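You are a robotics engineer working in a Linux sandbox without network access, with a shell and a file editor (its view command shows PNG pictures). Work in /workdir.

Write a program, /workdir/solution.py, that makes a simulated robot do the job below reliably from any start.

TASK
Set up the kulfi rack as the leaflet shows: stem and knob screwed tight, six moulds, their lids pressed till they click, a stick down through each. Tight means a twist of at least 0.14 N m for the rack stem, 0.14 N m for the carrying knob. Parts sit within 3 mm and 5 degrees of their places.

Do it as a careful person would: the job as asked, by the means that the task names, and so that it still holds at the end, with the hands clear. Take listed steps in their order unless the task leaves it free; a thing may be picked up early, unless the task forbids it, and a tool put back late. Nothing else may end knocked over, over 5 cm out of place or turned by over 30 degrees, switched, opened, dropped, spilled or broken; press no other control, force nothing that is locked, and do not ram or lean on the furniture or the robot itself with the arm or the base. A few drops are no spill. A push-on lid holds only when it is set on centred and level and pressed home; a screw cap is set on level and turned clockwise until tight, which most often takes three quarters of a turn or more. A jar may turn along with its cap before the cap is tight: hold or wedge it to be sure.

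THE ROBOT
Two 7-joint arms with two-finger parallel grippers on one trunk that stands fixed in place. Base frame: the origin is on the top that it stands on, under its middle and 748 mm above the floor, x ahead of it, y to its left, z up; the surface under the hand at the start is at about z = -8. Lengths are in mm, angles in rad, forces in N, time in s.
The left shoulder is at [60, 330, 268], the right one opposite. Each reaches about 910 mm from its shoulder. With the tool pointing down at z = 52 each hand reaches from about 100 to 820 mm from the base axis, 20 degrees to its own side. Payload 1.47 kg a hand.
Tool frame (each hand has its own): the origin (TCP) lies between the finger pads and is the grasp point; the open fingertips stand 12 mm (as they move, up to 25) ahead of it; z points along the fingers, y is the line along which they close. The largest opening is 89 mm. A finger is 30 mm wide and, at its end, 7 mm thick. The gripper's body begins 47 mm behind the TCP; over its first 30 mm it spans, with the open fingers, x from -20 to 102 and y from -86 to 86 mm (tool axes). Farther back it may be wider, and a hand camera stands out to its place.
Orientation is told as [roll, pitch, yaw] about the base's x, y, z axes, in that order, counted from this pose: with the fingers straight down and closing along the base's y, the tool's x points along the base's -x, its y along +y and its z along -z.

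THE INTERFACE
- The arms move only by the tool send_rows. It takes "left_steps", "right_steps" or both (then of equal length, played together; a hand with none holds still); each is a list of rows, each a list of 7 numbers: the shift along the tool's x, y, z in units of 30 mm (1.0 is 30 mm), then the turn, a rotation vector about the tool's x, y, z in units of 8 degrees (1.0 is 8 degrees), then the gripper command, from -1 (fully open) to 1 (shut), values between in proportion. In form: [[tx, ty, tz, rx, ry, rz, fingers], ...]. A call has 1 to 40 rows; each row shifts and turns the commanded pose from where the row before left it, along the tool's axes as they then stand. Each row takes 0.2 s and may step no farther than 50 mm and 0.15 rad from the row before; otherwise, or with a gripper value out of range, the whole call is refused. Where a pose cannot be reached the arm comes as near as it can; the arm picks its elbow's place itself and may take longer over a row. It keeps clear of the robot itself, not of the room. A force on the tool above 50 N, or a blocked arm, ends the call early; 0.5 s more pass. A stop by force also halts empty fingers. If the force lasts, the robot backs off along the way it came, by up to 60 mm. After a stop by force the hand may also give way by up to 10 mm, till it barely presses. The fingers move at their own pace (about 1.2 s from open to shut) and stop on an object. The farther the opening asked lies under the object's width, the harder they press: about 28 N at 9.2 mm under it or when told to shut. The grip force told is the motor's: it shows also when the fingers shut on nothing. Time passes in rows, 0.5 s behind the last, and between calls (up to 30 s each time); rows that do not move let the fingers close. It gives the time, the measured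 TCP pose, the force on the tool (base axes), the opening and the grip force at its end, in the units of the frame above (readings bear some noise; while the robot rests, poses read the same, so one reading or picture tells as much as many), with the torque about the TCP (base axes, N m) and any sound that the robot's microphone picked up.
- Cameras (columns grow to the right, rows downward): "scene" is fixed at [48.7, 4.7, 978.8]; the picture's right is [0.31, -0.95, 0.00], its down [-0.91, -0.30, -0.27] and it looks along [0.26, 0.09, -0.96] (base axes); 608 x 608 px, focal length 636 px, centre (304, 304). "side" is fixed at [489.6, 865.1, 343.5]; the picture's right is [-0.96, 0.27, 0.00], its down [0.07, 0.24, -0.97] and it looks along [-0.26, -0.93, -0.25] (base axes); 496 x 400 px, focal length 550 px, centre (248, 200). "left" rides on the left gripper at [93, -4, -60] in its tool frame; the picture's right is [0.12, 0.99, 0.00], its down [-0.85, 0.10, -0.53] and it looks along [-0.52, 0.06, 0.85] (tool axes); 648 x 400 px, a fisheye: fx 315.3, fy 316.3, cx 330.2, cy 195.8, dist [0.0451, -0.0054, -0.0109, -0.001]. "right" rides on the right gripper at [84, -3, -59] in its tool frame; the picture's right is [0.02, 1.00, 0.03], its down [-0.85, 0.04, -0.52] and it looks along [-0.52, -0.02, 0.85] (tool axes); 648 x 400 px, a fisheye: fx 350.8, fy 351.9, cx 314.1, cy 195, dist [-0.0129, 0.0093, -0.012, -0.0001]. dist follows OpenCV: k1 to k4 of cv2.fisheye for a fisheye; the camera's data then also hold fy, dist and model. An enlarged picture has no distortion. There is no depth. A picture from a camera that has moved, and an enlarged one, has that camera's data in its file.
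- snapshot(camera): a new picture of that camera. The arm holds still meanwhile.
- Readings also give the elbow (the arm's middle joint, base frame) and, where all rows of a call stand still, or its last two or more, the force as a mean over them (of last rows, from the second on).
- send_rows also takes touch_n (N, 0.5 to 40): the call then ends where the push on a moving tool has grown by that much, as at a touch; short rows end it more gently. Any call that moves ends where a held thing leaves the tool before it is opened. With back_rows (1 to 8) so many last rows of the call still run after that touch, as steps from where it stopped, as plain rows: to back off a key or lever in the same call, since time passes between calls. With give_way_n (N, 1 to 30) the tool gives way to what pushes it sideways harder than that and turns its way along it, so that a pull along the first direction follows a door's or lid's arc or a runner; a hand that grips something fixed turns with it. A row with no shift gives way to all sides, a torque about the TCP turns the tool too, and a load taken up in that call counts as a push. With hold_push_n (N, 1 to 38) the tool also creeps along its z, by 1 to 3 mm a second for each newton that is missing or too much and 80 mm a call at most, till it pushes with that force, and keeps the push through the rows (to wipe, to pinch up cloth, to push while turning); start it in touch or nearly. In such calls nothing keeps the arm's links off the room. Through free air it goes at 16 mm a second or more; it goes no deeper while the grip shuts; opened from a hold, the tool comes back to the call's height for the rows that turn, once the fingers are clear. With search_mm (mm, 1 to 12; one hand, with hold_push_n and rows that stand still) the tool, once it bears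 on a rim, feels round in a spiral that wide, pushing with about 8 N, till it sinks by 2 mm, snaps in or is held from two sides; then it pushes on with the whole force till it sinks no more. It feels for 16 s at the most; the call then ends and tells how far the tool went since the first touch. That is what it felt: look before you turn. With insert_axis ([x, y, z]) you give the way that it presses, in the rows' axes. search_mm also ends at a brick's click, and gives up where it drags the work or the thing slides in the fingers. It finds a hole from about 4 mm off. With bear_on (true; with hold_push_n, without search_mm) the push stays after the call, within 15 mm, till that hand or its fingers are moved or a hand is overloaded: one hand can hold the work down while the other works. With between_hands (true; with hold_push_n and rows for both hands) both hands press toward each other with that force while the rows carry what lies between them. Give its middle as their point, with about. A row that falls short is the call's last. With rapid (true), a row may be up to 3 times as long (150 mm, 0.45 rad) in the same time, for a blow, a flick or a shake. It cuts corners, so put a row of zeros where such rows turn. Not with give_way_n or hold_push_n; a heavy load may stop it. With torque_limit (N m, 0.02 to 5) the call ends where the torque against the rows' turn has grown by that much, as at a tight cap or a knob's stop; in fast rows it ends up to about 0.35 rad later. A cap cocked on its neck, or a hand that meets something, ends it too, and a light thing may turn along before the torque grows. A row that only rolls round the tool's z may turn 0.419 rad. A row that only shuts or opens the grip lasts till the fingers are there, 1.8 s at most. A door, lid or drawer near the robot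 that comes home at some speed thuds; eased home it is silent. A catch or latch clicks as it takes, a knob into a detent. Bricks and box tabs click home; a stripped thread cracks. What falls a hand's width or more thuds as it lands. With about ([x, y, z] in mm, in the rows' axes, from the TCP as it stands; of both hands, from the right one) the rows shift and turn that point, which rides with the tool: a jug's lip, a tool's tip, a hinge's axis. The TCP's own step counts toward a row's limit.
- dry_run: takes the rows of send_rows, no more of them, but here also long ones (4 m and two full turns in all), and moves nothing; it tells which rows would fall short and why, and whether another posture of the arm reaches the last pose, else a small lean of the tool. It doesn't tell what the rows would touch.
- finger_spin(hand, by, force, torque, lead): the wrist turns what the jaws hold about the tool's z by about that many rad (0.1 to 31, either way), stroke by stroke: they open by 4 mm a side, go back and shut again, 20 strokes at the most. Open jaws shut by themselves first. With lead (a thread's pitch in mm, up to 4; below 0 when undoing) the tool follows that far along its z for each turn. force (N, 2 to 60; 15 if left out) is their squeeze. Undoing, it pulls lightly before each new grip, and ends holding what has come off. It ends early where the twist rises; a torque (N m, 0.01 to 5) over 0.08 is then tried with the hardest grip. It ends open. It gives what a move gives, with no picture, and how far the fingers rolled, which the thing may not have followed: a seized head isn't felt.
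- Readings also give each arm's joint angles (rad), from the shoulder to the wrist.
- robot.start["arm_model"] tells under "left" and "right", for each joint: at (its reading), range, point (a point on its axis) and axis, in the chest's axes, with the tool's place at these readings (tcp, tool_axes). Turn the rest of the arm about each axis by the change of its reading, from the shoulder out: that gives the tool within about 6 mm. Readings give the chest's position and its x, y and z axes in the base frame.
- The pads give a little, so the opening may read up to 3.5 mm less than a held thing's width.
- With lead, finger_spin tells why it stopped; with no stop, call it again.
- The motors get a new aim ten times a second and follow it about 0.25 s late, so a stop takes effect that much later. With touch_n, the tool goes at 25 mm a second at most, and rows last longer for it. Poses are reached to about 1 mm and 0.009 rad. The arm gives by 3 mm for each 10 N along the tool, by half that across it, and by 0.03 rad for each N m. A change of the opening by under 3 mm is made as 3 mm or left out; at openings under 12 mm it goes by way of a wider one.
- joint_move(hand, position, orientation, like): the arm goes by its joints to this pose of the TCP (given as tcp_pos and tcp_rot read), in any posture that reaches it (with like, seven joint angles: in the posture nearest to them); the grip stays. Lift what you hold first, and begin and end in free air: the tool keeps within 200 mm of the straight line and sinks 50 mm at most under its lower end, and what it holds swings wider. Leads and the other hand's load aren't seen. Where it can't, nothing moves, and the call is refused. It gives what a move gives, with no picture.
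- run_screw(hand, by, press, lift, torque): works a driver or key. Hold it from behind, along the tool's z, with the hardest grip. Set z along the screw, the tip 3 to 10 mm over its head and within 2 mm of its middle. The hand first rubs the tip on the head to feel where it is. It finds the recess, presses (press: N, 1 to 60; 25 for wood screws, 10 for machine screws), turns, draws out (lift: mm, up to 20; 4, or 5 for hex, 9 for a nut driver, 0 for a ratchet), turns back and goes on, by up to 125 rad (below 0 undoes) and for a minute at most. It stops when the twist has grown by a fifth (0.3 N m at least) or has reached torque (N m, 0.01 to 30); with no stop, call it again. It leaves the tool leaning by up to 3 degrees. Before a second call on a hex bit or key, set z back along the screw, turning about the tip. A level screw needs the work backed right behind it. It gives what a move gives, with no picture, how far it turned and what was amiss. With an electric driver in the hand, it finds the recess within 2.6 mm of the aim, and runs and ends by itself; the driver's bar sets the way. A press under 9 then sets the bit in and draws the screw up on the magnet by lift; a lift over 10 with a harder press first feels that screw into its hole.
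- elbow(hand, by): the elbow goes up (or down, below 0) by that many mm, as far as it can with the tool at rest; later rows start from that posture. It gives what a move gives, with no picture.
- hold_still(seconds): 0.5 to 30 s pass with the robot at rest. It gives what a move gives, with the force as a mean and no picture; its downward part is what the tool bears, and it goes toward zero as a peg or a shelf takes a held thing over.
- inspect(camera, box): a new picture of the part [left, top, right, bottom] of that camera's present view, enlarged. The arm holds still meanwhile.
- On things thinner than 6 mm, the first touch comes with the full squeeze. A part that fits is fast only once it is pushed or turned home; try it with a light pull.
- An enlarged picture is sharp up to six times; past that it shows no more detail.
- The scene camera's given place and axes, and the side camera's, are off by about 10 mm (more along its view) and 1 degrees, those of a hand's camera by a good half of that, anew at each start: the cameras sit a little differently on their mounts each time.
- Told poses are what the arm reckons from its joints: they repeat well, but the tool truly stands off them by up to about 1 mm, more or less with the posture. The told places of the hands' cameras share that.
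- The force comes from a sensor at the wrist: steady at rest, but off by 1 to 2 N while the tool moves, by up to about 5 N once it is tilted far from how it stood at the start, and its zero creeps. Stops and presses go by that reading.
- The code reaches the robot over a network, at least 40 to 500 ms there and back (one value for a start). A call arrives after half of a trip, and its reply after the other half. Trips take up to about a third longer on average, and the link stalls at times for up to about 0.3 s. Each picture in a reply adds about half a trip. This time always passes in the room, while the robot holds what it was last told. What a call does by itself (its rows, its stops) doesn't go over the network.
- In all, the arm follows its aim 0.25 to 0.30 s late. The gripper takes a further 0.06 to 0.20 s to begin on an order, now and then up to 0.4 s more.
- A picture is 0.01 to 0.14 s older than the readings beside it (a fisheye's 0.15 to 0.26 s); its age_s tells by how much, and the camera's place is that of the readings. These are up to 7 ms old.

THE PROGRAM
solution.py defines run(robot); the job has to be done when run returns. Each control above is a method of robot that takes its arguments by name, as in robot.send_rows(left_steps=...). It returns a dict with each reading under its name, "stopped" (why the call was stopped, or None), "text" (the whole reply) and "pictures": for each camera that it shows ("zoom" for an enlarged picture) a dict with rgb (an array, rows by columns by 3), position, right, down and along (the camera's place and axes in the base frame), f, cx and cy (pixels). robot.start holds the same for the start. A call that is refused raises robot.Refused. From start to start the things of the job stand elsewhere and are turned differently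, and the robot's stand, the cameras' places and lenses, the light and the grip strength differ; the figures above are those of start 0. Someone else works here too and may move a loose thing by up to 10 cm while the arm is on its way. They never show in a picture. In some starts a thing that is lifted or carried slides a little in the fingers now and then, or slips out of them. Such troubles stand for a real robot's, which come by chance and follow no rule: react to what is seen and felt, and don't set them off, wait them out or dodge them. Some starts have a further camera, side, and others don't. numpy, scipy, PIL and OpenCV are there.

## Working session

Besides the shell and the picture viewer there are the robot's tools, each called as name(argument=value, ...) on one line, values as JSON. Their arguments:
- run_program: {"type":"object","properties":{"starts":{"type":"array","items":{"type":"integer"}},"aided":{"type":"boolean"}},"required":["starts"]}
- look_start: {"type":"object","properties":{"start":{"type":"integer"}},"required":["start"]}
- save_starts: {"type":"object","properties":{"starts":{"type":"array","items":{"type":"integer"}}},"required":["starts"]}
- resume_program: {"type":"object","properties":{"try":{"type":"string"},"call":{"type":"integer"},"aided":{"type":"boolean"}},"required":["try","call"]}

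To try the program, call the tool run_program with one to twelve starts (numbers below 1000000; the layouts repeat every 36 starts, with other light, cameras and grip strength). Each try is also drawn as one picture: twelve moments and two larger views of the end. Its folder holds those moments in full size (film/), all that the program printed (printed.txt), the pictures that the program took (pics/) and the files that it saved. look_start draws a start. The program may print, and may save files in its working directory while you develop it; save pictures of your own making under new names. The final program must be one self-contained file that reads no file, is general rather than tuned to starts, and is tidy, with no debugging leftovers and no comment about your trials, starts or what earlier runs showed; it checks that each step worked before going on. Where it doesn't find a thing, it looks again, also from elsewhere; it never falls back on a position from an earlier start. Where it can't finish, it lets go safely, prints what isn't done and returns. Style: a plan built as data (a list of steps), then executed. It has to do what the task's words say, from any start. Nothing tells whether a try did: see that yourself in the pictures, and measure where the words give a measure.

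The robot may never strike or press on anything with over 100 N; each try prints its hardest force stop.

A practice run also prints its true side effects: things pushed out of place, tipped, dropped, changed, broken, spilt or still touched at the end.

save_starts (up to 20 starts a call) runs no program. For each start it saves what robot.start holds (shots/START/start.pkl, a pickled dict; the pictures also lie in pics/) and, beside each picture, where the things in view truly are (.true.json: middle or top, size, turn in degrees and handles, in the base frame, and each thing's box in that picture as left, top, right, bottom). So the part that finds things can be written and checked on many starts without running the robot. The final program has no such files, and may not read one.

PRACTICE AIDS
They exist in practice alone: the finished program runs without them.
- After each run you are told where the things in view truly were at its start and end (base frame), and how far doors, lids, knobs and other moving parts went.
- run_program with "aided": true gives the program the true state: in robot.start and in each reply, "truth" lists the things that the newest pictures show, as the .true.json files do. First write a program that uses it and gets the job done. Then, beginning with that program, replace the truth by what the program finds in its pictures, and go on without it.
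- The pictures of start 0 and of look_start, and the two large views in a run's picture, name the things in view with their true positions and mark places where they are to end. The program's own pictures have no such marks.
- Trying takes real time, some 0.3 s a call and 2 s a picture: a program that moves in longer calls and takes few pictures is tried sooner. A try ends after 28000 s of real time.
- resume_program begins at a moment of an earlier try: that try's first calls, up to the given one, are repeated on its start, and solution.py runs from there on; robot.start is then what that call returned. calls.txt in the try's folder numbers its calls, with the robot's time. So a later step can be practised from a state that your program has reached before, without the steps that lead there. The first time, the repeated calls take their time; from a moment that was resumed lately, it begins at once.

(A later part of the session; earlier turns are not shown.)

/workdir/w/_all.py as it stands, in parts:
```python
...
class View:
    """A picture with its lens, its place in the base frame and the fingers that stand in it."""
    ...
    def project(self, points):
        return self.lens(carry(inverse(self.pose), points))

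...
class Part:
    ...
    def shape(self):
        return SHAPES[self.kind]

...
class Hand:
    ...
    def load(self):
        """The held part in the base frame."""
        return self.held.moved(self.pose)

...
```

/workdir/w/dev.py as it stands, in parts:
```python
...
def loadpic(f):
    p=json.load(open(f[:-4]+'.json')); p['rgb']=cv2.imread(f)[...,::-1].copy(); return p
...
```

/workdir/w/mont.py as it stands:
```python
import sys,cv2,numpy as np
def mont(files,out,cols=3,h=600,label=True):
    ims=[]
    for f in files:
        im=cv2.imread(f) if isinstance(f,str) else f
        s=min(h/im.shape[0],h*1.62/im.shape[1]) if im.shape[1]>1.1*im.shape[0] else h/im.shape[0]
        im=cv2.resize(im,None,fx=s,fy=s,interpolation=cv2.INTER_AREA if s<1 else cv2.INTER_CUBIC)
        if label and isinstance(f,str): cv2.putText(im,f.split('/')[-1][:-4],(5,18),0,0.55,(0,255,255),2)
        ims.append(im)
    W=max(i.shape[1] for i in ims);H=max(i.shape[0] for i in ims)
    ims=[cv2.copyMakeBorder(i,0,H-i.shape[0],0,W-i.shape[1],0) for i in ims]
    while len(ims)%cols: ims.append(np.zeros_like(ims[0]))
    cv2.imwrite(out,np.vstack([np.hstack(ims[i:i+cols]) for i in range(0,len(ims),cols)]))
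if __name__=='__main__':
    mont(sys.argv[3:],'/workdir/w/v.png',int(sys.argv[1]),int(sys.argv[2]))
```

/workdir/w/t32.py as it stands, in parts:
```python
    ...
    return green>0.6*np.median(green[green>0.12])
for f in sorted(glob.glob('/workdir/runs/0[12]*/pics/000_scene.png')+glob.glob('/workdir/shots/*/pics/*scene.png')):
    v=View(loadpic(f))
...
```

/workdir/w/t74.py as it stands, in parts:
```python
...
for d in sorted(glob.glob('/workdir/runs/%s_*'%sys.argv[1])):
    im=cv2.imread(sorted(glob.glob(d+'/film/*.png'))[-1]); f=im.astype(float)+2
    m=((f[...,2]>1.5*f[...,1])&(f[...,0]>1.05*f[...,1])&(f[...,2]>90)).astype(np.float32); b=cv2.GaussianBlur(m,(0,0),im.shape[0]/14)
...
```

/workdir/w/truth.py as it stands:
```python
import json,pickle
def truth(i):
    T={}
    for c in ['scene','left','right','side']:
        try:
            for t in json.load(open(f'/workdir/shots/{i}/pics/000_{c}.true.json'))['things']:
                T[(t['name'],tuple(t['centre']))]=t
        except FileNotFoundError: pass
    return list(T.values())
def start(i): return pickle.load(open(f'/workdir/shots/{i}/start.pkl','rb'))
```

View /workdir/w/ends.png

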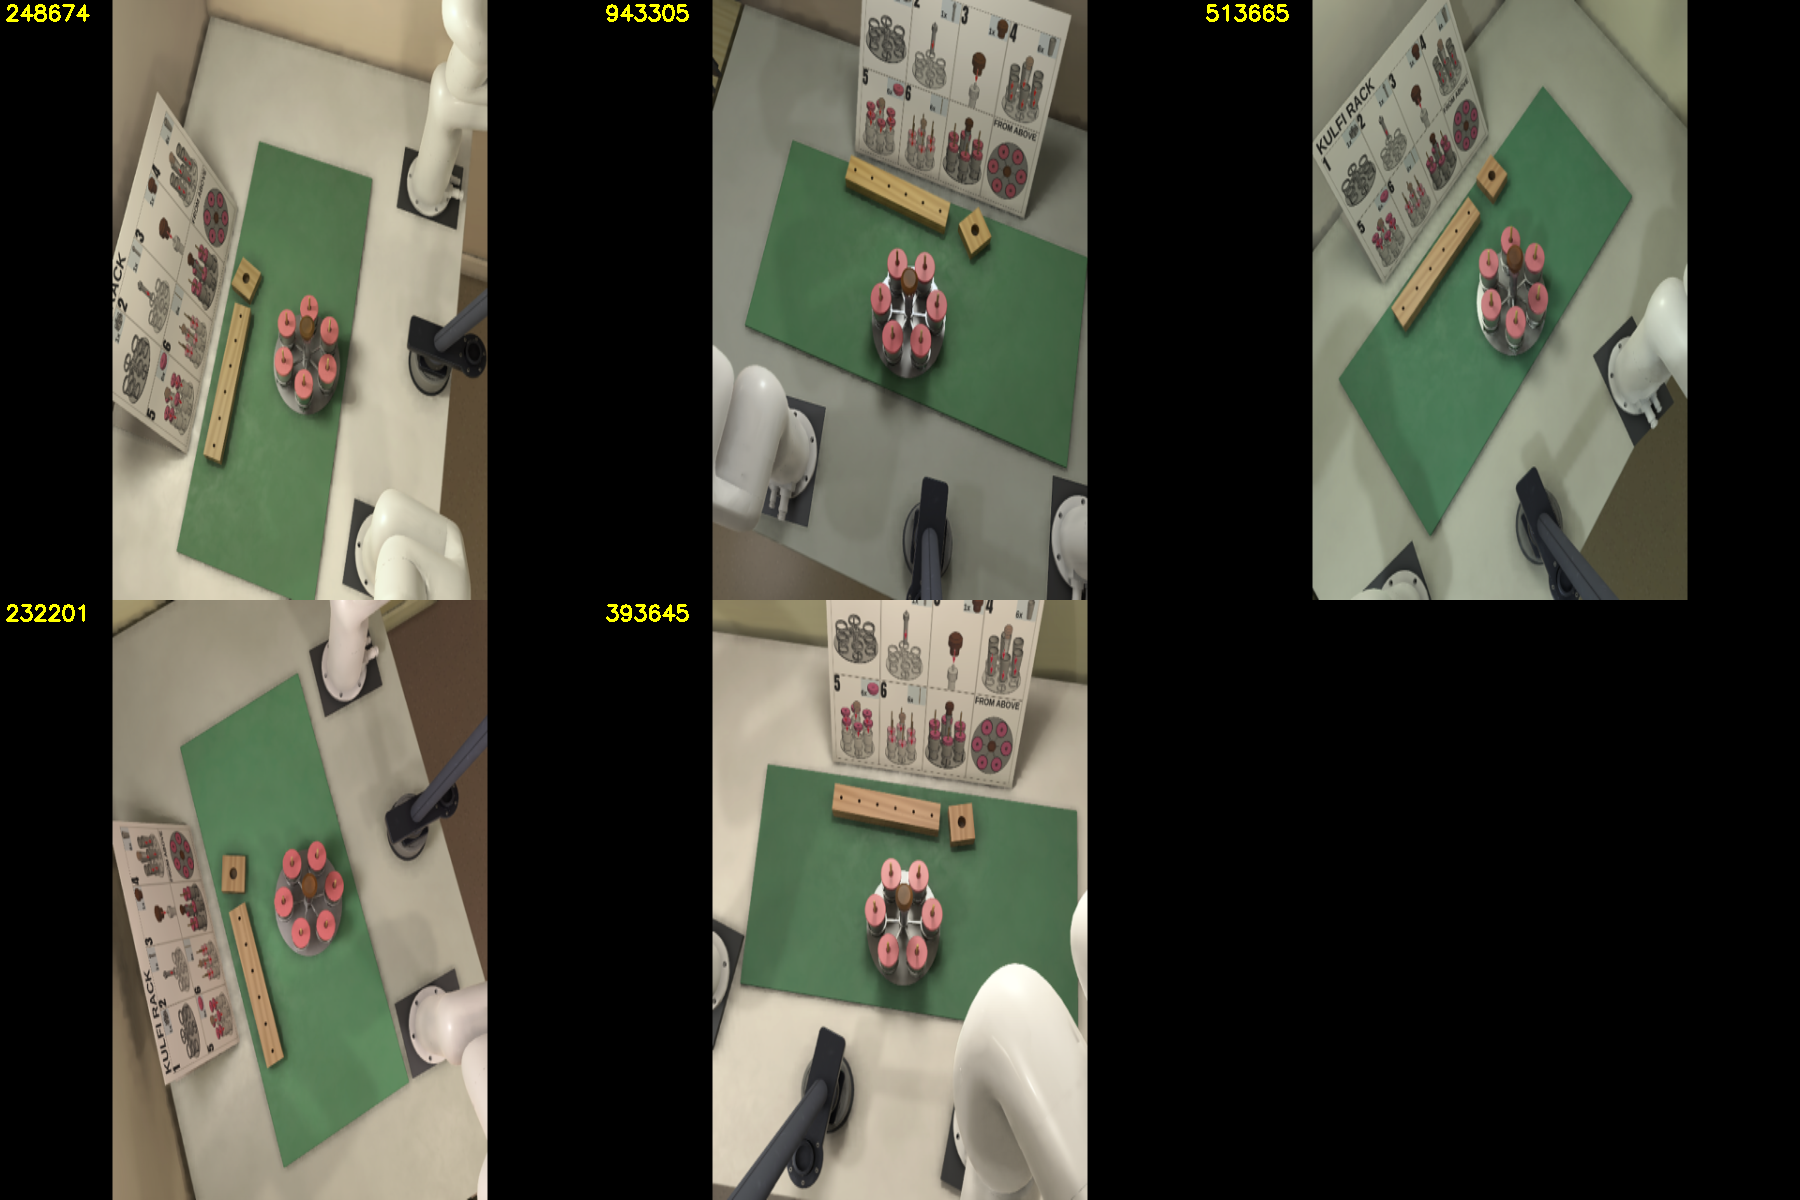

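```bash
cd /workdir && python - <<'EOF'
import random,glob
random.seed(38); used={int(d.split('start')[1]) for d in glob.glob('runs/*_start*')}
out=[random.randrange(100,27000)*36+k for k in (26,18,15,2,5,11,13,16,24,28,35)]
print([105182]+out, [n for n in out if n in used])
EOF
cmp solution.py w/final_037.py && echo same
```

```text
[105182, 757970, 500382, 509703, 893630, 857993, 123419, 81733, 435832, 826836, 550180, 445895] []
same
```

run_program(starts=[105182,757970,500382,509703,893630,857993,123419,81733,435832,826836,550180,445895])

```text
start 105182: the program ran to its end; ended at 1426 s after 753 calls; force stops 0; side effects: none; picture: runs/038_start105182/film.png
truly, at the start (base frame, mm): mould rack middle [323.0, 48.0, 29.0], turned -94.0 degrees; kulfi mould middle [118.0, 92.0, 29.0], turned 43.0 degrees; bamboo stick middle [550.0, 244.0, 64.0], turned -97.0 degrees; kulfi mould middle [220.0, 359.0, 9.0], turned -92.0 degrees; bamboo stick middle [540.0, 202.0, 64.0], turned -97.0 degrees; kulfi mould middle [347.0, 262.0, 37.0], turned -39.0 degrees; bamboo stick middle [535.0, 159.0, 64.0], turned -97.0 degrees; kulfi mould middle [211.0, 299.0, 10.0], turned -101.0 degrees; bamboo stick middle [530.0, 116.0, 64.0], turned -97.0 degrees; kulfi mould middle [421.0, 213.0, 37.0], turned 134.0 degrees; bamboo stick middle [524.0, 73.0, 64.0], turned -97.0 degrees; kulfi mould middle [470.0, 344.0, 37.0], turned -165.0 degrees; bamboo stick middle [519.0, 30.0, 64.0], turned -97.0 degrees; rack stem middle [491.0, -95.0, 55.0], turned 55.0 degrees; carrying knob middle [430.0, 111.0, 15.0], turned 89.0 degrees; mould lid middle [189.0, 164.0, -1.0], turned 14.0 degrees
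truly, at the end (base frame, mm): mould rack middle [326.0, 44.0, 29.0], turned -93.0 degrees; kulfi mould middle [330.0, 105.0, 41.0], turned 176.0 degrees; bamboo stick middle [377.0, 11.0, 69.0], turned -92.0 degrees; kulfi mould middle [377.0, 12.0, 41.0], turned 38.0 degrees; bamboo stick middle [323.0, -15.0, 69.0], turned -130.0 degrees; kulfi mould middle [275.0, 77.0, 41.0], turned 157.0 degrees; bamboo stick middle [273.0, 17.0, 69.0], turned -135.0 degrees; kulfi mould middle [323.0, -16.0, 41.0], turned -171.0 degrees; bamboo stick middle [275.0, 76.0, 69.0], turned -94.0 degrees; kulfi mould middle [380.0, 72.0, 41.0], turned -93.0 degrees; bamboo stick middle [330.0, 105.0, 69.0], turned -157.0 degrees; kulfi mould middle [272.0, 17.0, 41.0], turned -168.0 degrees; bamboo stick middle [380.0, 72.0, 69.0], turned -107.0 degrees; rack stem middle [326.0, 44.0, 99.0], turned 30.0 degrees; carrying knob middle [326.0, 44.0, 156.0], turned 104.0 degrees; mould lid middle [330.0, 105.0, 81.0], turned 94.0 degrees
put mould 6 in: stopped in row 6 (left hand): the held thing left the tool; the commanded pose is now the measured one
put mould 6 in: stopped (left hand): the held thing left the tool; the commanded pose is now the measured one
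The kulfi rack is set up.

start 757970: the program ran to its end; ended at 1531 s after 781 calls; force stops 0; side effects: none; picture: runs/038_start757970/film.png
truly, at the start (base frame, mm): mould rack middle [323.0, 48.0, 29.0], turned -94.0 degrees; kulfi mould middle [118.0, 92.0, 29.0], turned 43.0 degrees; bamboo stick middle [550.0, 244.0, 64.0], turned -97.0 degrees; kulfi mould middle [220.0, 359.0, 9.0], turned -92.0 degrees; bamboo stick middle [540.0, 202.0, 64.0], turned -97.0 degrees; kulfi mould middle [347.0, 262.0, 37.0], turned -39.0 degrees; bamboo stick middle [535.0, 159.0, 64.0], turned -97.0 degrees; kulfi mould middle [211.0, 299.0, 10.0], turned -101.0 degrees; bamboo stick middle [530.0, 116.0, 64.0], turned -97.0 degrees; kulfi mould middle [421.0, 213.0, 37.0], turned 134.0 degrees; bamboo stick middle [524.0, 73.0, 64.0], turned -97.0 degrees; kulfi mould middle [470.0, 344.0, 37.0], turned -165.0 degrees; bamboo stick middle [519.0, 30.0, 64.0], turned -97.0 degrees; rack stem middle [491.0, -95.0, 55.0], turned 55.0 degrees; carrying knob middle [430.0, 111.0, 15.0], turned 89.0 degrees; mould lid middle [189.0, 164.0, -1.0], turned 14.0 degrees
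truly, at the end (base frame, mm): mould rack middle [330.0, 52.0, 29.0], turned -76.0 degrees; kulfi mould middle [315.0, 110.0, 41.0], turned -162.0 degrees; bamboo stick middle [388.0, 37.0, 69.0], turned -136.0 degrees; kulfi mould middle [388.0, 36.0, 41.0], turned -166.0 degrees; bamboo stick middle [345.0, -5.0, 69.0], turned -153.0 degrees; kulfi mould middle [273.0, 69.0, 41.0], turned 162.0 degrees; bamboo stick middle [288.0, 12.0, 69.0], turned -96.0 degrees; kulfi mould middle [345.0, -5.0, 41.0], turned -142.0 degrees; bamboo stick middle [272.0, 70.0, 69.0], turned -85.0 degrees; kulfi mould middle [374.0, 94.0, 41.0], turned -113.0 degrees; bamboo stick middle [315.0, 110.0, 69.0], turned -177.0 degrees; kulfi mould middle [288.0, 11.0, 41.0], turned -164.0 degrees; bamboo stick middle [373.0, 94.0, 69.0], turned -105.0 degrees; rack stem middle [330.0, 52.0, 99.0], turned 99.0 degrees; carrying knob middle [330.0, 52.0, 156.0], turned 127.0 degrees; mould lid middle [315.0, 110.0, 81.0], turned 58.0 degrees
put mould 1 in: the fingers missed the mould
put mould 6 in: stopped in row 6 (left hand): the held thing left the tool; the commanded pose is now the measured one
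The kulfi rack is set up.

start 500382: the program ran to its end; ended at 1155 s after 678 calls; force stops 0; side effects: none; picture: runs/038_start500382/film.png
truly, at the start (base frame, mm): mould rack middle [204.0, 94.0, 28.0], turned 81.0 degrees; kulfi mould middle [314.0, 346.0, 37.0], turned 36.0 degrees; bamboo stick middle [512.0, 61.0, 66.0], turned 83.0 degrees; kulfi mould middle [224.0, 460.0, 29.0], turned 112.0 degrees; bamboo stick middle [518.0, 106.0, 66.0], turned 83.0 degrees; kulfi mould middle [207.0, 346.0, 29.0], turned -39.0 degrees; bamboo stick middle [524.0, 151.0, 66.0], turned 83.0 degrees; kulfi mould middle [186.0, 220.0, 9.0], turned 88.0 degrees; bamboo stick middle [529.0, 196.0, 66.0], turned 83.0 degrees; kulfi mould middle [462.0, 170.0, 37.0], turned -121.0 degrees; bamboo stick middle [535.0, 241.0, 66.0], turned 83.0 degrees; kulfi mould middle [377.0, 391.0, 37.0], turned 130.0 degrees; bamboo stick middle [541.0, 286.0, 66.0], turned 83.0 degrees; rack stem middle [517.0, -46.0, 57.0], turned 38.0 degrees; carrying knob middle [517.0, -115.0, 14.0], turned 176.0 degrees; mould lid middle [234.0, -120.0, 6.0], turned 166.0 degrees
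truly, at the end (base frame, mm): mould rack middle [288.0, 89.0, 29.0], turned 82.0 degrees; kulfi mould middle [296.0, 151.0, 42.0], turned 121.0 degrees; bamboo stick middle [346.0, 112.0, 71.0], turned 92.0 degrees; kulfi mould middle [279.0, 26.0, 42.0], turned 17.0 degrees; bamboo stick middle [297.0, 152.0, 71.0], turned 41.0 degrees; kulfi mould middle [238.0, 128.0, 42.0], turned 176.0 degrees; bamboo stick middle [238.0, 127.0, 71.0], turned 11.0 degrees; kulfi mould middle [338.0, 49.0, 42.0], turned -39.0 degrees; bamboo stick middle [230.0, 65.0, 71.0], turned 81.0 degrees; kulfi mould middle [346.0, 112.0, 42.0], turned 32.0 degrees; bamboo stick middle [278.0, 26.0, 71.0], turned 3.0 degrees; kulfi mould middle [230.0, 65.0, 42.0], turned 46.0 degrees; bamboo stick middle [338.0, 49.0, 71.0], turned 56.0 degrees; rack stem middle [288.0, 89.0, 102.0], turned -122.0 degrees; carrying knob middle [288.0, 89.0, 162.0], turned -105.0 degrees; mould lid middle [230.0, 65.0, 83.0], turned -28.0 degrees
The kulfi rack is set up.

start 509703: the program ran to its end; ended at 1131 s after 709 calls; force stops 0; side effects: none; picture: runs/038_start509703/film.png
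truly, at the start (base frame, mm): mould rack middle [198.0, 58.0, 30.0], turned -91.0 degrees; kulfi mould middle [260.0, 221.0, 40.0], turned 161.0 degrees; bamboo stick middle [507.0, -23.0, 68.0], turned 78.0 degrees; kulfi mould middle [324.0, 243.0, 40.0], turned 162.0 degrees; bamboo stick middle [520.0, 21.0, 68.0], turned 78.0 degrees; kulfi mould middle [396.0, 145.0, 40.0], turned 169.0 degrees; bamboo stick middle [526.0, 66.0, 68.0], turned 78.0 degrees; kulfi mould middle [336.0, 355.0, 40.0], turned -143.0 degrees; bamboo stick middle [535.0, 111.0, 68.0], turned 78.0 degrees; kulfi mould middle [457.0, 109.0, 40.0], turned -31.0 degrees; bamboo stick middle [549.0, 154.0, 68.0], turned 78.0 degrees; kulfi mould middle [408.0, 327.0, 40.0], turned 153.0 degrees; bamboo stick middle [554.0, 200.0, 68.0], turned 78.0 degrees; rack stem middle [501.0, -116.0, 60.0], turned -53.0 degrees; carrying knob middle [383.0, -107.0, 17.0], turned -146.0 degrees; mould lid middle [286.0, -109.0, 9.0], turned 29.0 degrees
truly, at the end (base frame, mm): mould rack middle [290.0, 46.0, 32.0], turned -92.0 degrees; kulfi mould middle [293.0, 109.0, 45.0], turned -68.0 degrees; bamboo stick middle [347.0, 76.0, 73.0], turned 119.0 degrees; kulfi mould middle [234.0, 17.0, 45.0], turned 71.0 degrees; bamboo stick middle [293.0, 109.0, 73.0], turned -11.0 degrees; kulfi mould middle [347.0, 75.0, 45.0], turned -115.0 degrees; bamboo stick middle [236.0, 80.0, 73.0], turned 97.0 degrees; kulfi mould middle [343.0, 12.0, 45.0], turned -96.0 degrees; bamboo stick middle [233.0, 17.0, 73.0], turned 97.0 degrees; kulfi mould middle [236.0, 80.0, 45.0], turned 64.0 degrees; bamboo stick middle [288.0, -16.0, 73.0], turned 10.0 degrees; kulfi mould middle [288.0, -17.0, 45.0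], turned 162.0 degrees; bamboo stick middle [343.0, 12.0, 73.0], turned 48.0 degrees; rack stem middle [290.0, 46.0, 105.0], turned -166.0 degrees; carrying knob middle [290.0, 46.0, 165.0], turned 130.0 degrees; mould lid middle [347.0, 75.0, 86.0], turned 35.0 degrees
put mould 6 in: the mould stuck 46 mm over its place
put mould 6 in: the mould stuck 47 mm over its place
put mould 6 in: the mould stuck 46 mm over its place
put mould 6 in: the mould stuck 46 mm over its place
The kulfi rack is set up.

start 893630: the program ran to its end; ended at 1158 s after 654 calls; force stops 0; side effects: none; picture: runs/038_start893630/film.png
truly, at the start (base frame, mm): mould rack middle [330.0, 68.0, 30.0], turned -93.0 degrees; kulfi mould middle [181.0, 69.0, 30.0], turned -115.0 degrees; bamboo stick middle [512.0, 52.0, 65.0], turned 90.0 degrees; kulfi mould middle [200.0, 321.0, 37.0], turned 105.0 degrees; bamboo stick middle [512.0, 97.0, 65.0], turned 90.0 degrees; kulfi mould middle [296.0, 349.0, 37.0], turned -65.0 degrees; bamboo stick middle [512.0, 142.0, 65.0], turned 90.0 degrees; kulfi mould middle [163.0, 200.0, 30.0], turned 50.0 degrees; bamboo stick middle [512.0, 185.0, 65.0], turned 90.0 degrees; kulfi mould middle [447.0, 113.0, 37.0], turned 71.0 degrees; bamboo stick middle [513.0, 228.0, 65.0], turned 90.0 degrees; kulfi mould middle [427.0, 317.0, 37.0], turned -33.0 degrees; bamboo stick middle [513.0, 274.0, 65.0], turned 90.0 degrees; rack stem middle [515.0, -24.0, 57.0], turned -102.0 degrees; carrying knob middle [547.0, -117.0, 15.0], turned -120.0 degrees; mould lid middle [303.0, -145.0, 7.0], turned 175.0 degrees
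truly, at the end (base frame, mm): mould rack middle [337.0, 78.0, 30.0], turned -92.0 degrees; kulfi mould middle [339.0, 139.0, 42.0], turned -55.0 degrees; bamboo stick middle [339.0, 140.0, 70.0], turned 108.0 degrees; kulfi mould middle [388.0, 45.0, 42.0], turned 173.0 degrees; bamboo stick middle [391.0, 106.0, 70.0], turned 74.0 degrees; kulfi mould middle [334.0, 17.0, 42.0], turned -16.0 degrees; bamboo stick middle [285.0, 112.0, 70.0], turned -4.0 degrees; kulfi mould middle [285.0, 111.0, 42.0], turned -135.0 degrees; bamboo stick middle [282.0, 50.0, 70.0], turned 77.0 degrees; kulfi mould middle [391.0, 106.0, 42.0], turned 96.0 degrees; bamboo stick middle [334.0, 17.0, 70.0], turned 99.0 degrees; kulfi mould middle [282.0, 50.0, 42.0], turned -27.0 degrees; bamboo stick middle [388.0, 44.0, 70.0], turned 26.0 degrees; rack stem middle [337.0, 78.0, 101.0], turned -4.0 degrees; carrying knob middle [337.0, 78.0, 159.0], turned -64.0 degrees; mould lid middle [339.0, 139.0, 82.0], turned -167.0 degrees
set lid 4 on: the rack has been moved
The kulfi rack is set up.

start 857993: the program ran to its end; ended at 1184 s after 633 calls; force stops 0; side effects: none; picture: runs/038_start857993/film.png
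truly, at the start (base frame, mm): mould rack middle [238.0, -20.0, 37.0], turned -7.0 degrees; kulfi mould middle [144.0, 194.0, 38.0], turned -2.0 degrees; bamboo stick middle [503.0, -24.0, 76.0], turned 98.0 degrees; kulfi mould middle [269.0, 120.0, 46.0], turned -56.0 degrees; bamboo stick middle [498.0, 27.0, 76.0], turned 98.0 degrees; kulfi mould middle [206.0, 322.0, 46.0], turned 93.0 degrees; bamboo stick middle [491.0, 71.0, 76.0], turned 98.0 degrees; kulfi mould middle [189.0, 110.0, 46.0], turned -16.0 degrees; bamboo stick middle [486.0, 120.0, 76.0], turned 98.0 degrees; kulfi mould middle [412.0, 175.0, 46.0], turned 135.0 degrees; bamboo stick middle [480.0, 168.0, 76.0], turned 98.0 degrees; kulfi mould middle [399.0, 261.0, 46.0], turned -46.0 degrees; bamboo stick middle [473.0, 215.0, 76.0], turned 98.0 degrees; rack stem middle [509.0, -108.0, 66.0], turned -138.0 degrees; carrying knob middle [415.0, 25.0, 21.0], turned -165.0 degrees; mould lid middle [272.0, -178.0, 13.0], turned 77.0 degrees
truly, at the end (base frame, mm): mould rack middle [269.0, -19.0, 37.0], turned -5.0 degrees; kulfi mould middle [230.0, -74.0, 51.0], turned -58.0 degrees; bamboo stick middle [240.0, 41.0, 81.0], turned 45.0 degrees; kulfi mould middle [307.0, 35.0, 51.0], turned -69.0 degrees; bamboo stick middle [307.0, 35.0, 81.0], turned 124.0 degrees; kulfi mould middle [334.0, -26.0, 51.0], turned 131.0 degrees; bamboo stick middle [202.0, -12.0, 81.0], turned 67.0 degrees; kulfi mould middle [240.0, 41.0, 51.0], turned 60.0 degrees; bamboo stick middle [230.0, -74.0, 81.0], turned 104.0 degrees; kulfi mould middle [202.0, -12.0, 51.0], turned 173.0 degrees; bamboo stick middle [296.0, -79.0, 81.0], turned 14.0 degrees; kulfi mould middle [296.0, -79.0, 51.0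], turned 13.0 degrees; bamboo stick middle [334.0, -26.0, 81.0], turned 104.0 degrees; rack stem middle [269.0, -19.0, 114.0], turned -109.0 degrees; carrying knob middle [269.0, -19.0, 177.0], turned 1.0 degrees; mould lid middle [240.0, 41.0, 94.0], turned 145.0 degrees
The kulfi rack is set up.

start 123419: the program ran to its end; ended at 1135 s after 710 calls; force stops 0; side effects: none; picture: runs/038_start123419/film.png
truly, at the start (base frame, mm): mould rack middle [213.0, -9.0, 32.0], turned 152.0 degrees; kulfi mould middle [133.0, 240.0, 32.0], turned 128.0 degrees; bamboo stick middle [483.0, -74.0, 66.0], turned 94.0 degrees; kulfi mould middle [252.0, 204.0, 39.0], turned 74.0 degrees; bamboo stick middle [483.0, -35.0, 66.0], turned 94.0 degrees; kulfi mould middle [242.0, 308.0, 39.0], turned -81.0 degrees; bamboo stick middle [482.0, 8.0, 66.0], turned 94.0 degrees; kulfi mould middle [322.0, 183.0, 39.0], turned -14.0 degrees; bamboo stick middle [475.0, 50.0, 66.0], turned 94.0 degrees; kulfi mould middle [400.0, 115.0, 39.0], turned 70.0 degrees; bamboo stick middle [472.0, 96.0, 66.0], turned 94.0 degrees; kulfi mould middle [406.0, 297.0, 39.0], turned -106.0 degrees; bamboo stick middle [469.0, 135.0, 66.0], turned 94.0 degrees; rack stem middle [469.0, -156.0, 58.0], turned 157.0 degrees; carrying knob middle [357.0, 52.0, 18.0], turned 60.0 degrees; mould lid middle [223.0, -183.0, 10.0], turned -90.0 degrees
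truly, at the end (base frame, mm): mould rack middle [240.0, -5.0, 32.0], turned 157.0 degrees; kulfi mould middle [294.0, -28.0, 44.0], turned -159.0 degrees; bamboo stick middle [248.0, -64.0, 71.0], turned 34.0 degrees; kulfi mould middle [186.0, 19.0, 44.0], turned 172.0 degrees; bamboo stick middle [186.0, 19.0, 71.0], turned 86.0 degrees; kulfi mould middle [192.0, -40.0, 44.0], turned 115.0 degrees; bamboo stick middle [288.0, 29.0, 71.0], turned 156.0 degrees; kulfi mould middle [233.0, 54.0, 44.0], turned 99.0 degrees; bamboo stick middle [233.0, 53.0, 71.0], turned 57.0 degrees; kulfi mould middle [287.0, 30.0, 44.0], turned -68.0 degrees; bamboo stick middle [191.0, -40.0, 71.0], turned 107.0 degrees; kulfi mould middle [248.0, -64.0, 44.0], turned -53.0 degrees; bamboo stick middle [294.0, -28.0, 71.0], turned 67.0 degrees; rack stem middle [240.0, -5.0, 101.0], turned -44.0 degrees; carrying knob middle [240.0, -5.0, 157.0], turned 6.0 degrees; mould lid middle [233.0, 53.0, 83.0], turned 21.0 degrees
put mould 4 in: the fingers met something on their way to the mould
set lid 2 on: the rack has been moved
put stick 6 in: stopped in row 6 (left hand): the held thing left the tool; the commanded pose is now the measured one
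The kulfi rack is set up.

start 81733: the program ran to its end; ended at 1068 s after 632 calls; force stops 0; side effects: none; picture: runs/038_start81733/film.png
truly, at the start (base frame, mm): mould rack middle [310.0, -52.0, 38.0], turned -77.0 degrees; kulfi mould middle [305.0, 152.0, 46.0], turned 94.0 degrees; bamboo stick middle [531.0, -38.0, 75.0], turned 101.0 degrees; kulfi mould middle [189.0, 213.0, 46.0], turned 122.0 degrees; bamboo stick middle [523.0, 9.0, 75.0], turned 83.0 degrees; kulfi mould middle [139.0, 56.0, 38.0], turned 66.0 degrees; bamboo stick middle [513.0, 50.0, 75.0], turned 101.0 degrees; kulfi mould middle [255.0, 237.0, 46.0], turned 72.0 degrees; bamboo stick middle [506.0, 101.0, 75.0], turned 101.0 degrees; kulfi mould middle [424.0, 94.0, 46.0], turned 42.0 degrees; bamboo stick middle [495.0, 142.0, 75.0], turned 101.0 degrees; kulfi mould middle [329.0, 251.0, 46.0], turned -126.0 degrees; bamboo stick middle [486.0, 193.0, 75.0], turned 101.0 degrees; rack stem middle [557.0, -152.0, 66.0], turned -128.0 degrees; carrying knob middle [505.0, -230.0, 22.0], turned -18.0 degrees; mould lid middle [151.0, -44.0, 6.0], turned 131.0 degrees
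truly, at the end (base frame, mm): mould rack middle [313.0, -50.0, 38.0], turned -73.0 degrees; kulfi mould middle [293.0, 11.0, 51.0], turned -175.0 degrees; bamboo stick middle [293.0, 11.0, 80.0], turned 78.0 degrees; kulfi mould middle [270.0, -99.0, 51.0], turned 29.0 degrees; bamboo stick middle [357.0, -3.0, 80.0], turned 87.0 degrees; kulfi mould middle [250.0, -35.0, 51.0], turned -155.0 degrees; bamboo stick middle [250.0, -35.0, 80.0], turned 116.0 degrees; kulfi mould middle [334.0, -112.0, 51.0], turned 43.0 degrees; bamboo stick middle [270.0, -98.0, 80.0], turned -145.0 degrees; kulfi mould middle [358.0, -3.0, 51.0], turned -87.0 degrees; bamboo stick middle [333.0, -112.0, 80.0], turned 138.0 degrees; kulfi mould middle [378.0, -64.0, 51.0], turned -77.0 degrees; bamboo stick middle [378.0, -64.0, 80.0], turned 45.0 degrees; rack stem middle [313.0, -50.0, 113.0], turned 61.0 degrees; carrying knob middle [313.0, -50.0, 175.0], turned -70.0 degrees; mould lid middle [358.0, -3.0, 93.0], turned 121.0 degrees
put mould 5 in: the fingers missed the mould
The kulfi rack is set up.

start 435832: the program ran to its end; ended at 1134 s after 650 calls; force stops 0; side effects: none; picture: runs/038_start435832/film.png
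truly, at the start (base frame, mm): mould rack middle [230.0, 3.0, 37.0], turned -158.0 degrees; kulfi mould middle [151.0, 279.0, 45.0], turned -111.0 degrees; bamboo stick middle [501.0, 50.0, 75.0], turned 101.0 degrees; kulfi mould middle [252.0, 260.0, 45.0], turned -139.0 degrees; bamboo stick middle [497.0, 97.0, 75.0], turned 101.0 degrees; kulfi mould middle [238.0, 165.0, 45.0], turned -80.0 degrees; bamboo stick middle [488.0, 143.0, 75.0], turned 101.0 degrees; kulfi mould middle [219.0, 320.0, 45.0], turned -30.0 degrees; bamboo stick middle [474.0, 188.0, 75.0], turned 101.0 degrees; kulfi mould middle [387.0, 109.0, 45.0], turned 112.0 degrees; bamboo stick middle [470.0, 235.0, 75.0], turned 101.0 degrees; kulfi mould middle [305.0, 327.0, 45.0], turned -91.0 degrees; bamboo stick middle [461.0, 281.0, 75.0], turned 101.0 degrees; rack stem middle [506.0, -67.0, 65.0], turned 103.0 degrees; carrying knob middle [543.0, -163.0, 21.0], turned -131.0 degrees; mould lid middle [221.0, -125.0, 13.0], turned 159.0 degrees
truly, at the end (base frame, mm): mould rack middle [261.0, -4.0, 37.0], turned -150.0 degrees; kulfi mould middle [318.0, -37.0, 50.0], turned -40.0 degrees; bamboo stick middle [316.0, 29.0, 80.0], turned 96.0 degrees; kulfi mould middle [204.0, 29.0, 50.0], turned 63.0 degrees; bamboo stick middle [260.0, 62.0, 80.0], turned 40.0 degrees; kulfi mould middle [317.0, 29.0, 50.0], turned 90.0 degrees; bamboo stick middle [204.0, 30.0, 80.0], turned 99.0 degrees; kulfi mould middle [205.0, -36.0, 50.0], turned -110.0 degrees; bamboo stick middle [205.0, -37.0, 80.0], turned 102.0 degrees; kulfi mould middle [261.0, 61.0, 50.0], turned 166.0 degrees; bamboo stick middle [261.0, -70.0, 80.0], turned 20.0 degrees; kulfi mould middle [261.0, -70.0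, 50.0], turned -59.0 degrees; bamboo stick middle [318.0, -37.0, 80.0], turned 65.0 degrees; rack stem middle [261.0, -4.0, 113.0], turned -40.0 degrees; carrying knob middle [261.0, -4.0, 174.0], turned -115.0 degrees; mould lid middle [317.0, 29.0, 93.0], turned -70.0 degrees
The kulfi rack is set up.

start 826836: the program ran to its end; ended at 1085 s after 650 calls; force stops 0; side effects: none; picture: runs/038_start826836/film.png
truly, at the start (base frame, mm): mould rack middle [274.0, 90.0, 36.0], turned -15.0 degrees; kulfi mould middle [294.0, 215.0, 44.0], turned 96.0 degrees; bamboo stick middle [519.0, 42.0, 72.0], turned 79.0 degrees; kulfi mould middle [292.0, 311.0, 44.0], turned -179.0 degrees; bamboo stick middle [527.0, 85.0, 72.0], turned 79.0 degrees; kulfi mould middle [370.0, 189.0, 44.0], turned -33.0 degrees; bamboo stick middle [535.0, 128.0, 72.0], turned 79.0 degrees; kulfi mould middle [403.0, 290.0, 44.0], turned 0.0 degrees; bamboo stick middle [546.0, 173.0, 72.0], turned 79.0 degrees; kulfi mould middle [460.0, 241.0, 44.0], turned -20.0 degrees; bamboo stick middle [555.0, 218.0, 72.0], turned 65.0 degrees; kulfi mould middle [474.0, 311.0, 44.0], turned 20.0 degrees; bamboo stick middle [562.0, 259.0, 72.0], turned 79.0 degrees; rack stem middle [490.0, -54.0, 63.0], turned -90.0 degrees; carrying knob middle [422.0, -125.0, 22.0], turned -35.0 degrees; mould lid middle [110.0, -193.0, 6.0], turned -25.0 degrees
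truly, at the end (base frame, mm): mould rack middle [282.0, 84.0, 36.0], turned -21.0 degrees; kulfi mould middle [330.0, 123.0, 49.0], turned 131.0 degrees; bamboo stick middle [329.0, 123.0, 76.0], turned 79.0 degrees; kulfi mould middle [226.0, 105.0, 49.0], turned 159.0 degrees; bamboo stick middle [272.0, 145.0, 76.0], turned 17.0 degrees; kulfi mould middle [273.0, 144.0, 49.0], turned -84.0 degrees; bamboo stick middle [226.0, 105.0, 76.0], turned 107.0 degrees; kulfi mould middle [235.0, 46.0, 49.0], turned 55.0 degrees; bamboo stick middle [235.0, 46.0, 76.0], turned 28.0 degrees; kulfi mould middle [291.0, 24.0, 49.0], turned 37.0 degrees; bamboo stick middle [291.0, 24.0, 76.0], turned 31.0 degrees; kulfi mould middle [339.0, 62.0, 49.0], turned 103.0 degrees; bamboo stick middle [339.0, 62.0, 76.0], turned 70.0 degrees; rack stem middle [282.0, 84.0, 107.0], turned -22.0 degrees; carrying knob middle [282.0, 84.0, 165.0], turned 30.0 degrees; mould lid middle [291.0, 24.0, 89.0], turned -94.0 degrees
set lid 4 on: the rack has been moved
set lid 6 on: the fingers missed the lid
The kulfi rack is set up.

start 550180: the program ran to its end; ended at 1059 s after 621 calls; force stops 0; side effects: none; picture: runs/038_start550180/film.png
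truly, at the start (base frame, mm): mould rack middle [314.0, 54.0, 29.0], turned -102.0 degrees; kulfi mould middle [116.0, 3.0, 29.0], turned 113.0 degrees; bamboo stick middle [520.0, 18.0, 65.0], turned 96.0 degrees; kulfi mould middle [295.0, 236.0, 37.0], turned -94.0 degrees; bamboo stick middle [518.0, 59.0, 65.0], turned 96.0 degrees; kulfi mould middle [246.0, 364.0, 37.0], turned -134.0 degrees; bamboo stick middle [514.0, 103.0, 65.0], turned 96.0 degrees; kulfi mould middle [168.0, 79.0, 29.0], turned 128.0 degrees; bamboo stick middle [511.0, 152.0, 65.0], turned 97.0 degrees; kulfi mould middle [381.0, 195.0, 37.0], turned 22.0 degrees; bamboo stick middle [502.0, 195.0, 65.0], turned 96.0 degrees; kulfi mould middle [490.0, 365.0, 37.0], turned 49.0 degrees; bamboo stick middle [497.0, 236.0, 65.0], turned 96.0 degrees; rack stem middle [501.0, -68.0, 56.0], turned 148.0 degrees; carrying knob middle [524.0, -151.0, 14.0], turned -95.0 degrees; mould lid middle [156.0, -97.0, -1.0], turned 104.0 degrees
truly, at the end (base frame, mm): mould rack middle [317.0, 54.0, 29.0], turned -94.0 degrees; kulfi mould middle [261.0, 27.0, 42.0], turned -1.0 degrees; bamboo stick middle [267.0, 89.0, 70.0], turned 126.0 degrees; kulfi mould middle [266.0, 89.0, 42.0], turned -50.0 degrees; bamboo stick middle [373.0, 81.0, 70.0], turned 135.0 degrees; kulfi mould middle [313.0, -7.0, 42.0], turned -135.0 degrees; bamboo stick middle [322.0, 117.0, 70.0], turned 38.0 degrees; kulfi mould middle [373.0, 81.0, 42.0], turned 75.0 degrees; bamboo stick middle [261.0, 27.0, 70.0], turned 104.0 degrees; kulfi mould middle [322.0, 117.0, 42.0], turned 168.0 degrees; bamboo stick middle [313.0, -7.0, 70.0], turned 16.0 degrees; kulfi mould middle [369.0, 19.0, 42.0], turned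 73.0 degrees; bamboo stick middle [368.0, 19.0, 70.0], turned 66.0 degrees; rack stem middle [317.0, 54.0, 101.0], turned -141.0 degrees; carrying knob middle [317.0, 54.0, 160.0], turned 32.0 degrees; mould lid middle [266.0, 89.0, 82.0], turned -44.0 degrees
The kulfi rack is set up.

start 445895: the program ran to its end; ended at 1051 s after 633 calls; force stops 0; side effects: none; picture: runs/038_start445895/film.png
truly, at the start (base frame, mm): mould rack middle [303.0, -36.0, 36.0], turned -77.0 degrees; kulfi mould middle [237.0, 219.0, 44.0], turned 3.0 degrees; bamboo stick middle [498.0, -87.0, 74.0], turned 88.0 degrees; kulfi mould middle [131.0, -28.0, 37.0], turned 72.0 degrees; bamboo stick middle [500.0, -40.0, 74.0], turned 88.0 degrees; kulfi mould middle [269.0, 93.0, 44.0], turned 6.0 degrees; bamboo stick middle [502.0, 7.0, 74.0], turned 88.0 degrees; kulfi mould middle [98.0, 189.0, 37.0], turned 67.0 degrees; bamboo stick middle [503.0, 53.0, 74.0], turned 88.0 degrees; kulfi mould middle [435.0, -78.0, 44.0], turned 131.0 degrees; bamboo stick middle [505.0, 100.0, 74.0], turned 88.0 degrees; kulfi mould middle [515.0, 234.0, 44.0], turned -53.0 degrees; bamboo stick middle [507.0, 143.0, 74.0], turned 83.0 degrees; rack stem middle [504.0, -173.0, 65.0], turned 13.0 degrees; carrying knob middle [426.0, -160.0, 20.0], turned 23.0 degrees; mould lid middle [217.0, -355.0, 12.0], turned -70.0 degrees
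truly, at the end (base frame, mm): mould rack middle [304.0, -34.0, 36.0], turned -75.0 degrees; kulfi mould middle [241.0, -18.0, 49.0], turned -2.0 degrees; bamboo stick middle [241.0, -18.0, 79.0], turned 74.0 degrees; kulfi mould middle [287.0, 29.0, 49.0], turned 166.0 degrees; bamboo stick middle [349.0, 12.0, 79.0], turned 109.0 degrees; kulfi mould middle [350.0, 12.0, 49.0], turned -120.0 degrees; bamboo stick middle [287.0, 30.0, 79.0], turned 155.0 degrees; kulfi mould middle [258.0, -81.0, 49.0], turned 1.0 degrees; bamboo stick middle [258.0, -81.0, 79.0], turned 144.0 degrees; kulfi mould middle [367.0, -51.0, 49.0], turned 148.0 degrees; bamboo stick middle [321.0, -97.0, 79.0], turned 36.0 degrees; kulfi mould middle [321.0, -97.0, 49.0], turned 10.0 degrees; bamboo stick middle [367.0, -51.0, 79.0], turned 131.0 degrees; rack stem middle [304.0, -34.0, 112.0], turned -38.0 degrees; carrying knob middle [304.0, -34.0, 173.0], turned -29.0 degrees; mould lid middle [321.0, -97.0, 92.0], turned -169.0 degrees
set the knob on: the knob stuck 10 mm over its place
put mould 2 in: the mould isn't where it was
The kulfi rack is set up.
```

```bash
cd /workdir/w && cat > t75.py <<'EOF'
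from dev import *
R={105182:(326,44),757970:(330,52),500382:(288,89),509703:(290,46),893630:(337,78),857993:(269,-19),123419:(240,-5),81733:(313,-50),435832:(261,-4),826836:(282,84),550180:(317,54),445895:(304,-34)}
ims=[]
for n,c in R.items():
    d='/workdir/runs/038_start%d'%n; im=cv2.imread(sorted(glob.glob(d+'/film/*.png'))[-1]); v=View(loadpic(sorted(glob.glob(d+'/pics/*scene.png'))[0]))
    x,y=(v.project(np.array([*c,70.]))-v.size/2)*im.shape[0]/v.size[1]+(320,200); h=int(im.shape[0]*0.15)
    c=cv2.resize(cv2.getRectSubPix(im,(2*h,2*h),(float(x),float(y))),(300,300),interpolation=cv2.INTER_CUBIC); cv2.putText(c,str(n),(5,20),0,0.7,(0,255,255),2); ims.append(c)
cv2.imwrite('ends.png',np.vstack([np.hstack(ims[:6]),np.hstack(ims[6:])]))
EOF
python t75.py; grep -n "stop\|touch" ../runs/038_start509703/calls.txt | cut -c1-150 | sed -n 1,50p; ls ../runs/038_start509703/pics | grep png | sort -n | tr '\n' ' ' | sed 's/.png//g'
```

```text
000_left 000_right 000_scene 000_side 001_scene 005_scene 010_left 014_zoom 018_zoom 021_zoom 025_zoom 026_scene 033_right 036_zoom 040_zoom 043_zoom 047_zoom 051_right 052_zoom 053_zoom 054_zoom 055_zoom 056_zoom 058_zoom 061_right 071_right 072_zoom 074_zoom 075_zoom 078_right 082_right 085_right 086_zoom 088_zoom 091_right 092_zoom 093_zoom 094_zoom 098_right 099_zoom 100_zoom 105_left 108_left 109_zoom 110_zoom 116_zoom 124_zoom 128_zoom 135_zoom 138_zoom 168_zoom 169_zoom 174_zoom 182_zoom 185_zoom 193_zoom 196_zoom 243_zoom 244_zoom 250_zoom 265_left 266_zoom 271_zoom 285_left 286_zoom 290_zoom 301_zoom 306_zoom 314_zoom 317_zoom 323_zoom 329_zoom 336_zoom 339_zoom 346_zoom 351_zoom 359_zoom 363_zoom 369_zoom 374_zoom 383_zoom 386_zoom 392_zoom 397_zoom 406_zoom 409_zoom 415_zoom 420_zoom 429_zoom 432_zoom 442_zoom 445_zoom 456_zoom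 459_zoom 467_zoom 470_zoom 478_zoom 481_zoom 488_zoom 493_zoom 501_zoom 504_zoom 513_zoom 524_zoom 533_zoom 536_zoom 543_zoom 548_zoom 556_zoom 560_zoom 567_zoom 572_zoom 580_zoom 583_zoom 591_zoom 595_zoom 602_zoom 605_zoom 613_zoom 619_zoom 626_zoom 629_zoom 636_zoom 641_zoom 649_zoom 652_zoom 658_zoom 662_zoom 670_zoom 674_zoom 680_zoom 684_zoom 692_zoom 695_zoom 701_zoom 706_zoom 714_zoom 717_zoom 723_zoom 727_zoom 734_zoom 738_zoom 744_zoom 748_zoom 755_zoom 758_zoom 764_zoom 
```

View /workdir/w/ends.png

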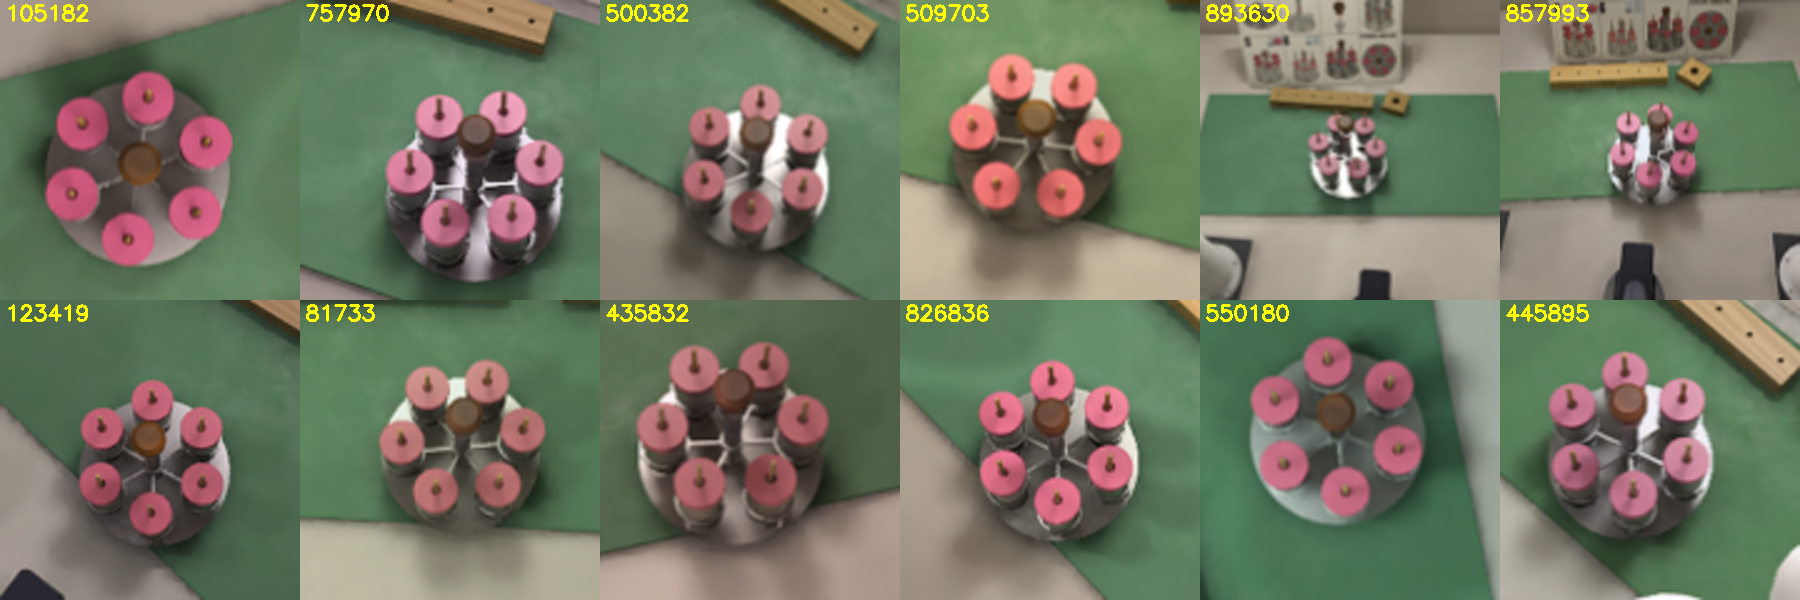

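```bash
cd /workdir/w && python - <<'EOF'
import cv2,numpy as np,json
ims=[]
for n in (420,429,432,445,459,470,481,488):
    f='/workdir/runs/038_start509703/pics/%d_zoom'%n; im=cv2.resize(cv2.imread(f+'.png'),(420,420),interpolation=cv2.INTER_AREA); cv2.putText(im,str(n),(5,20),0,0.7,(0,255,255),2); ims.append(im); j=json.load(open(f+'.json')); print(n,j['position'],j['along'])
cv2.imwrite('m6.png',np.vstack([np.hstack(ims[:4]),np.hstack(ims[4:])]))
EOF
awk '$1>=385 && $1<=455' ../runs/038_start509703/calls.txt | cut -c1-60 | paste - - - - | column -t -s $'\t'
```

```text
420 [438.4, 335.4, 179.3] [-0.6905, 0.1673, -0.7037]
429 [430.0, -44.0, 212.4] [-0.5866, 0.4204, -0.6922]
432 [431.0, -41.1, 188.2] [-0.5867, 0.42, -0.6924]
445 [430.5, 79.0, 178.1] [-0.6622, -0.447, -0.6014]
459 [430.5, 79.4, 177.9] [-0.6624, -0.4477, -0.6006]
470 [432.3, 78.9, 177.9] [-0.6621, -0.4478, -0.601]
481 [431.0, 79.5, 179.1] [-0.66, -0.4487, -0.6026]
488 [421.4, 73.1, 225.4] [-0.5409, -0.3569, -0.7617]bash: column: command not found
```

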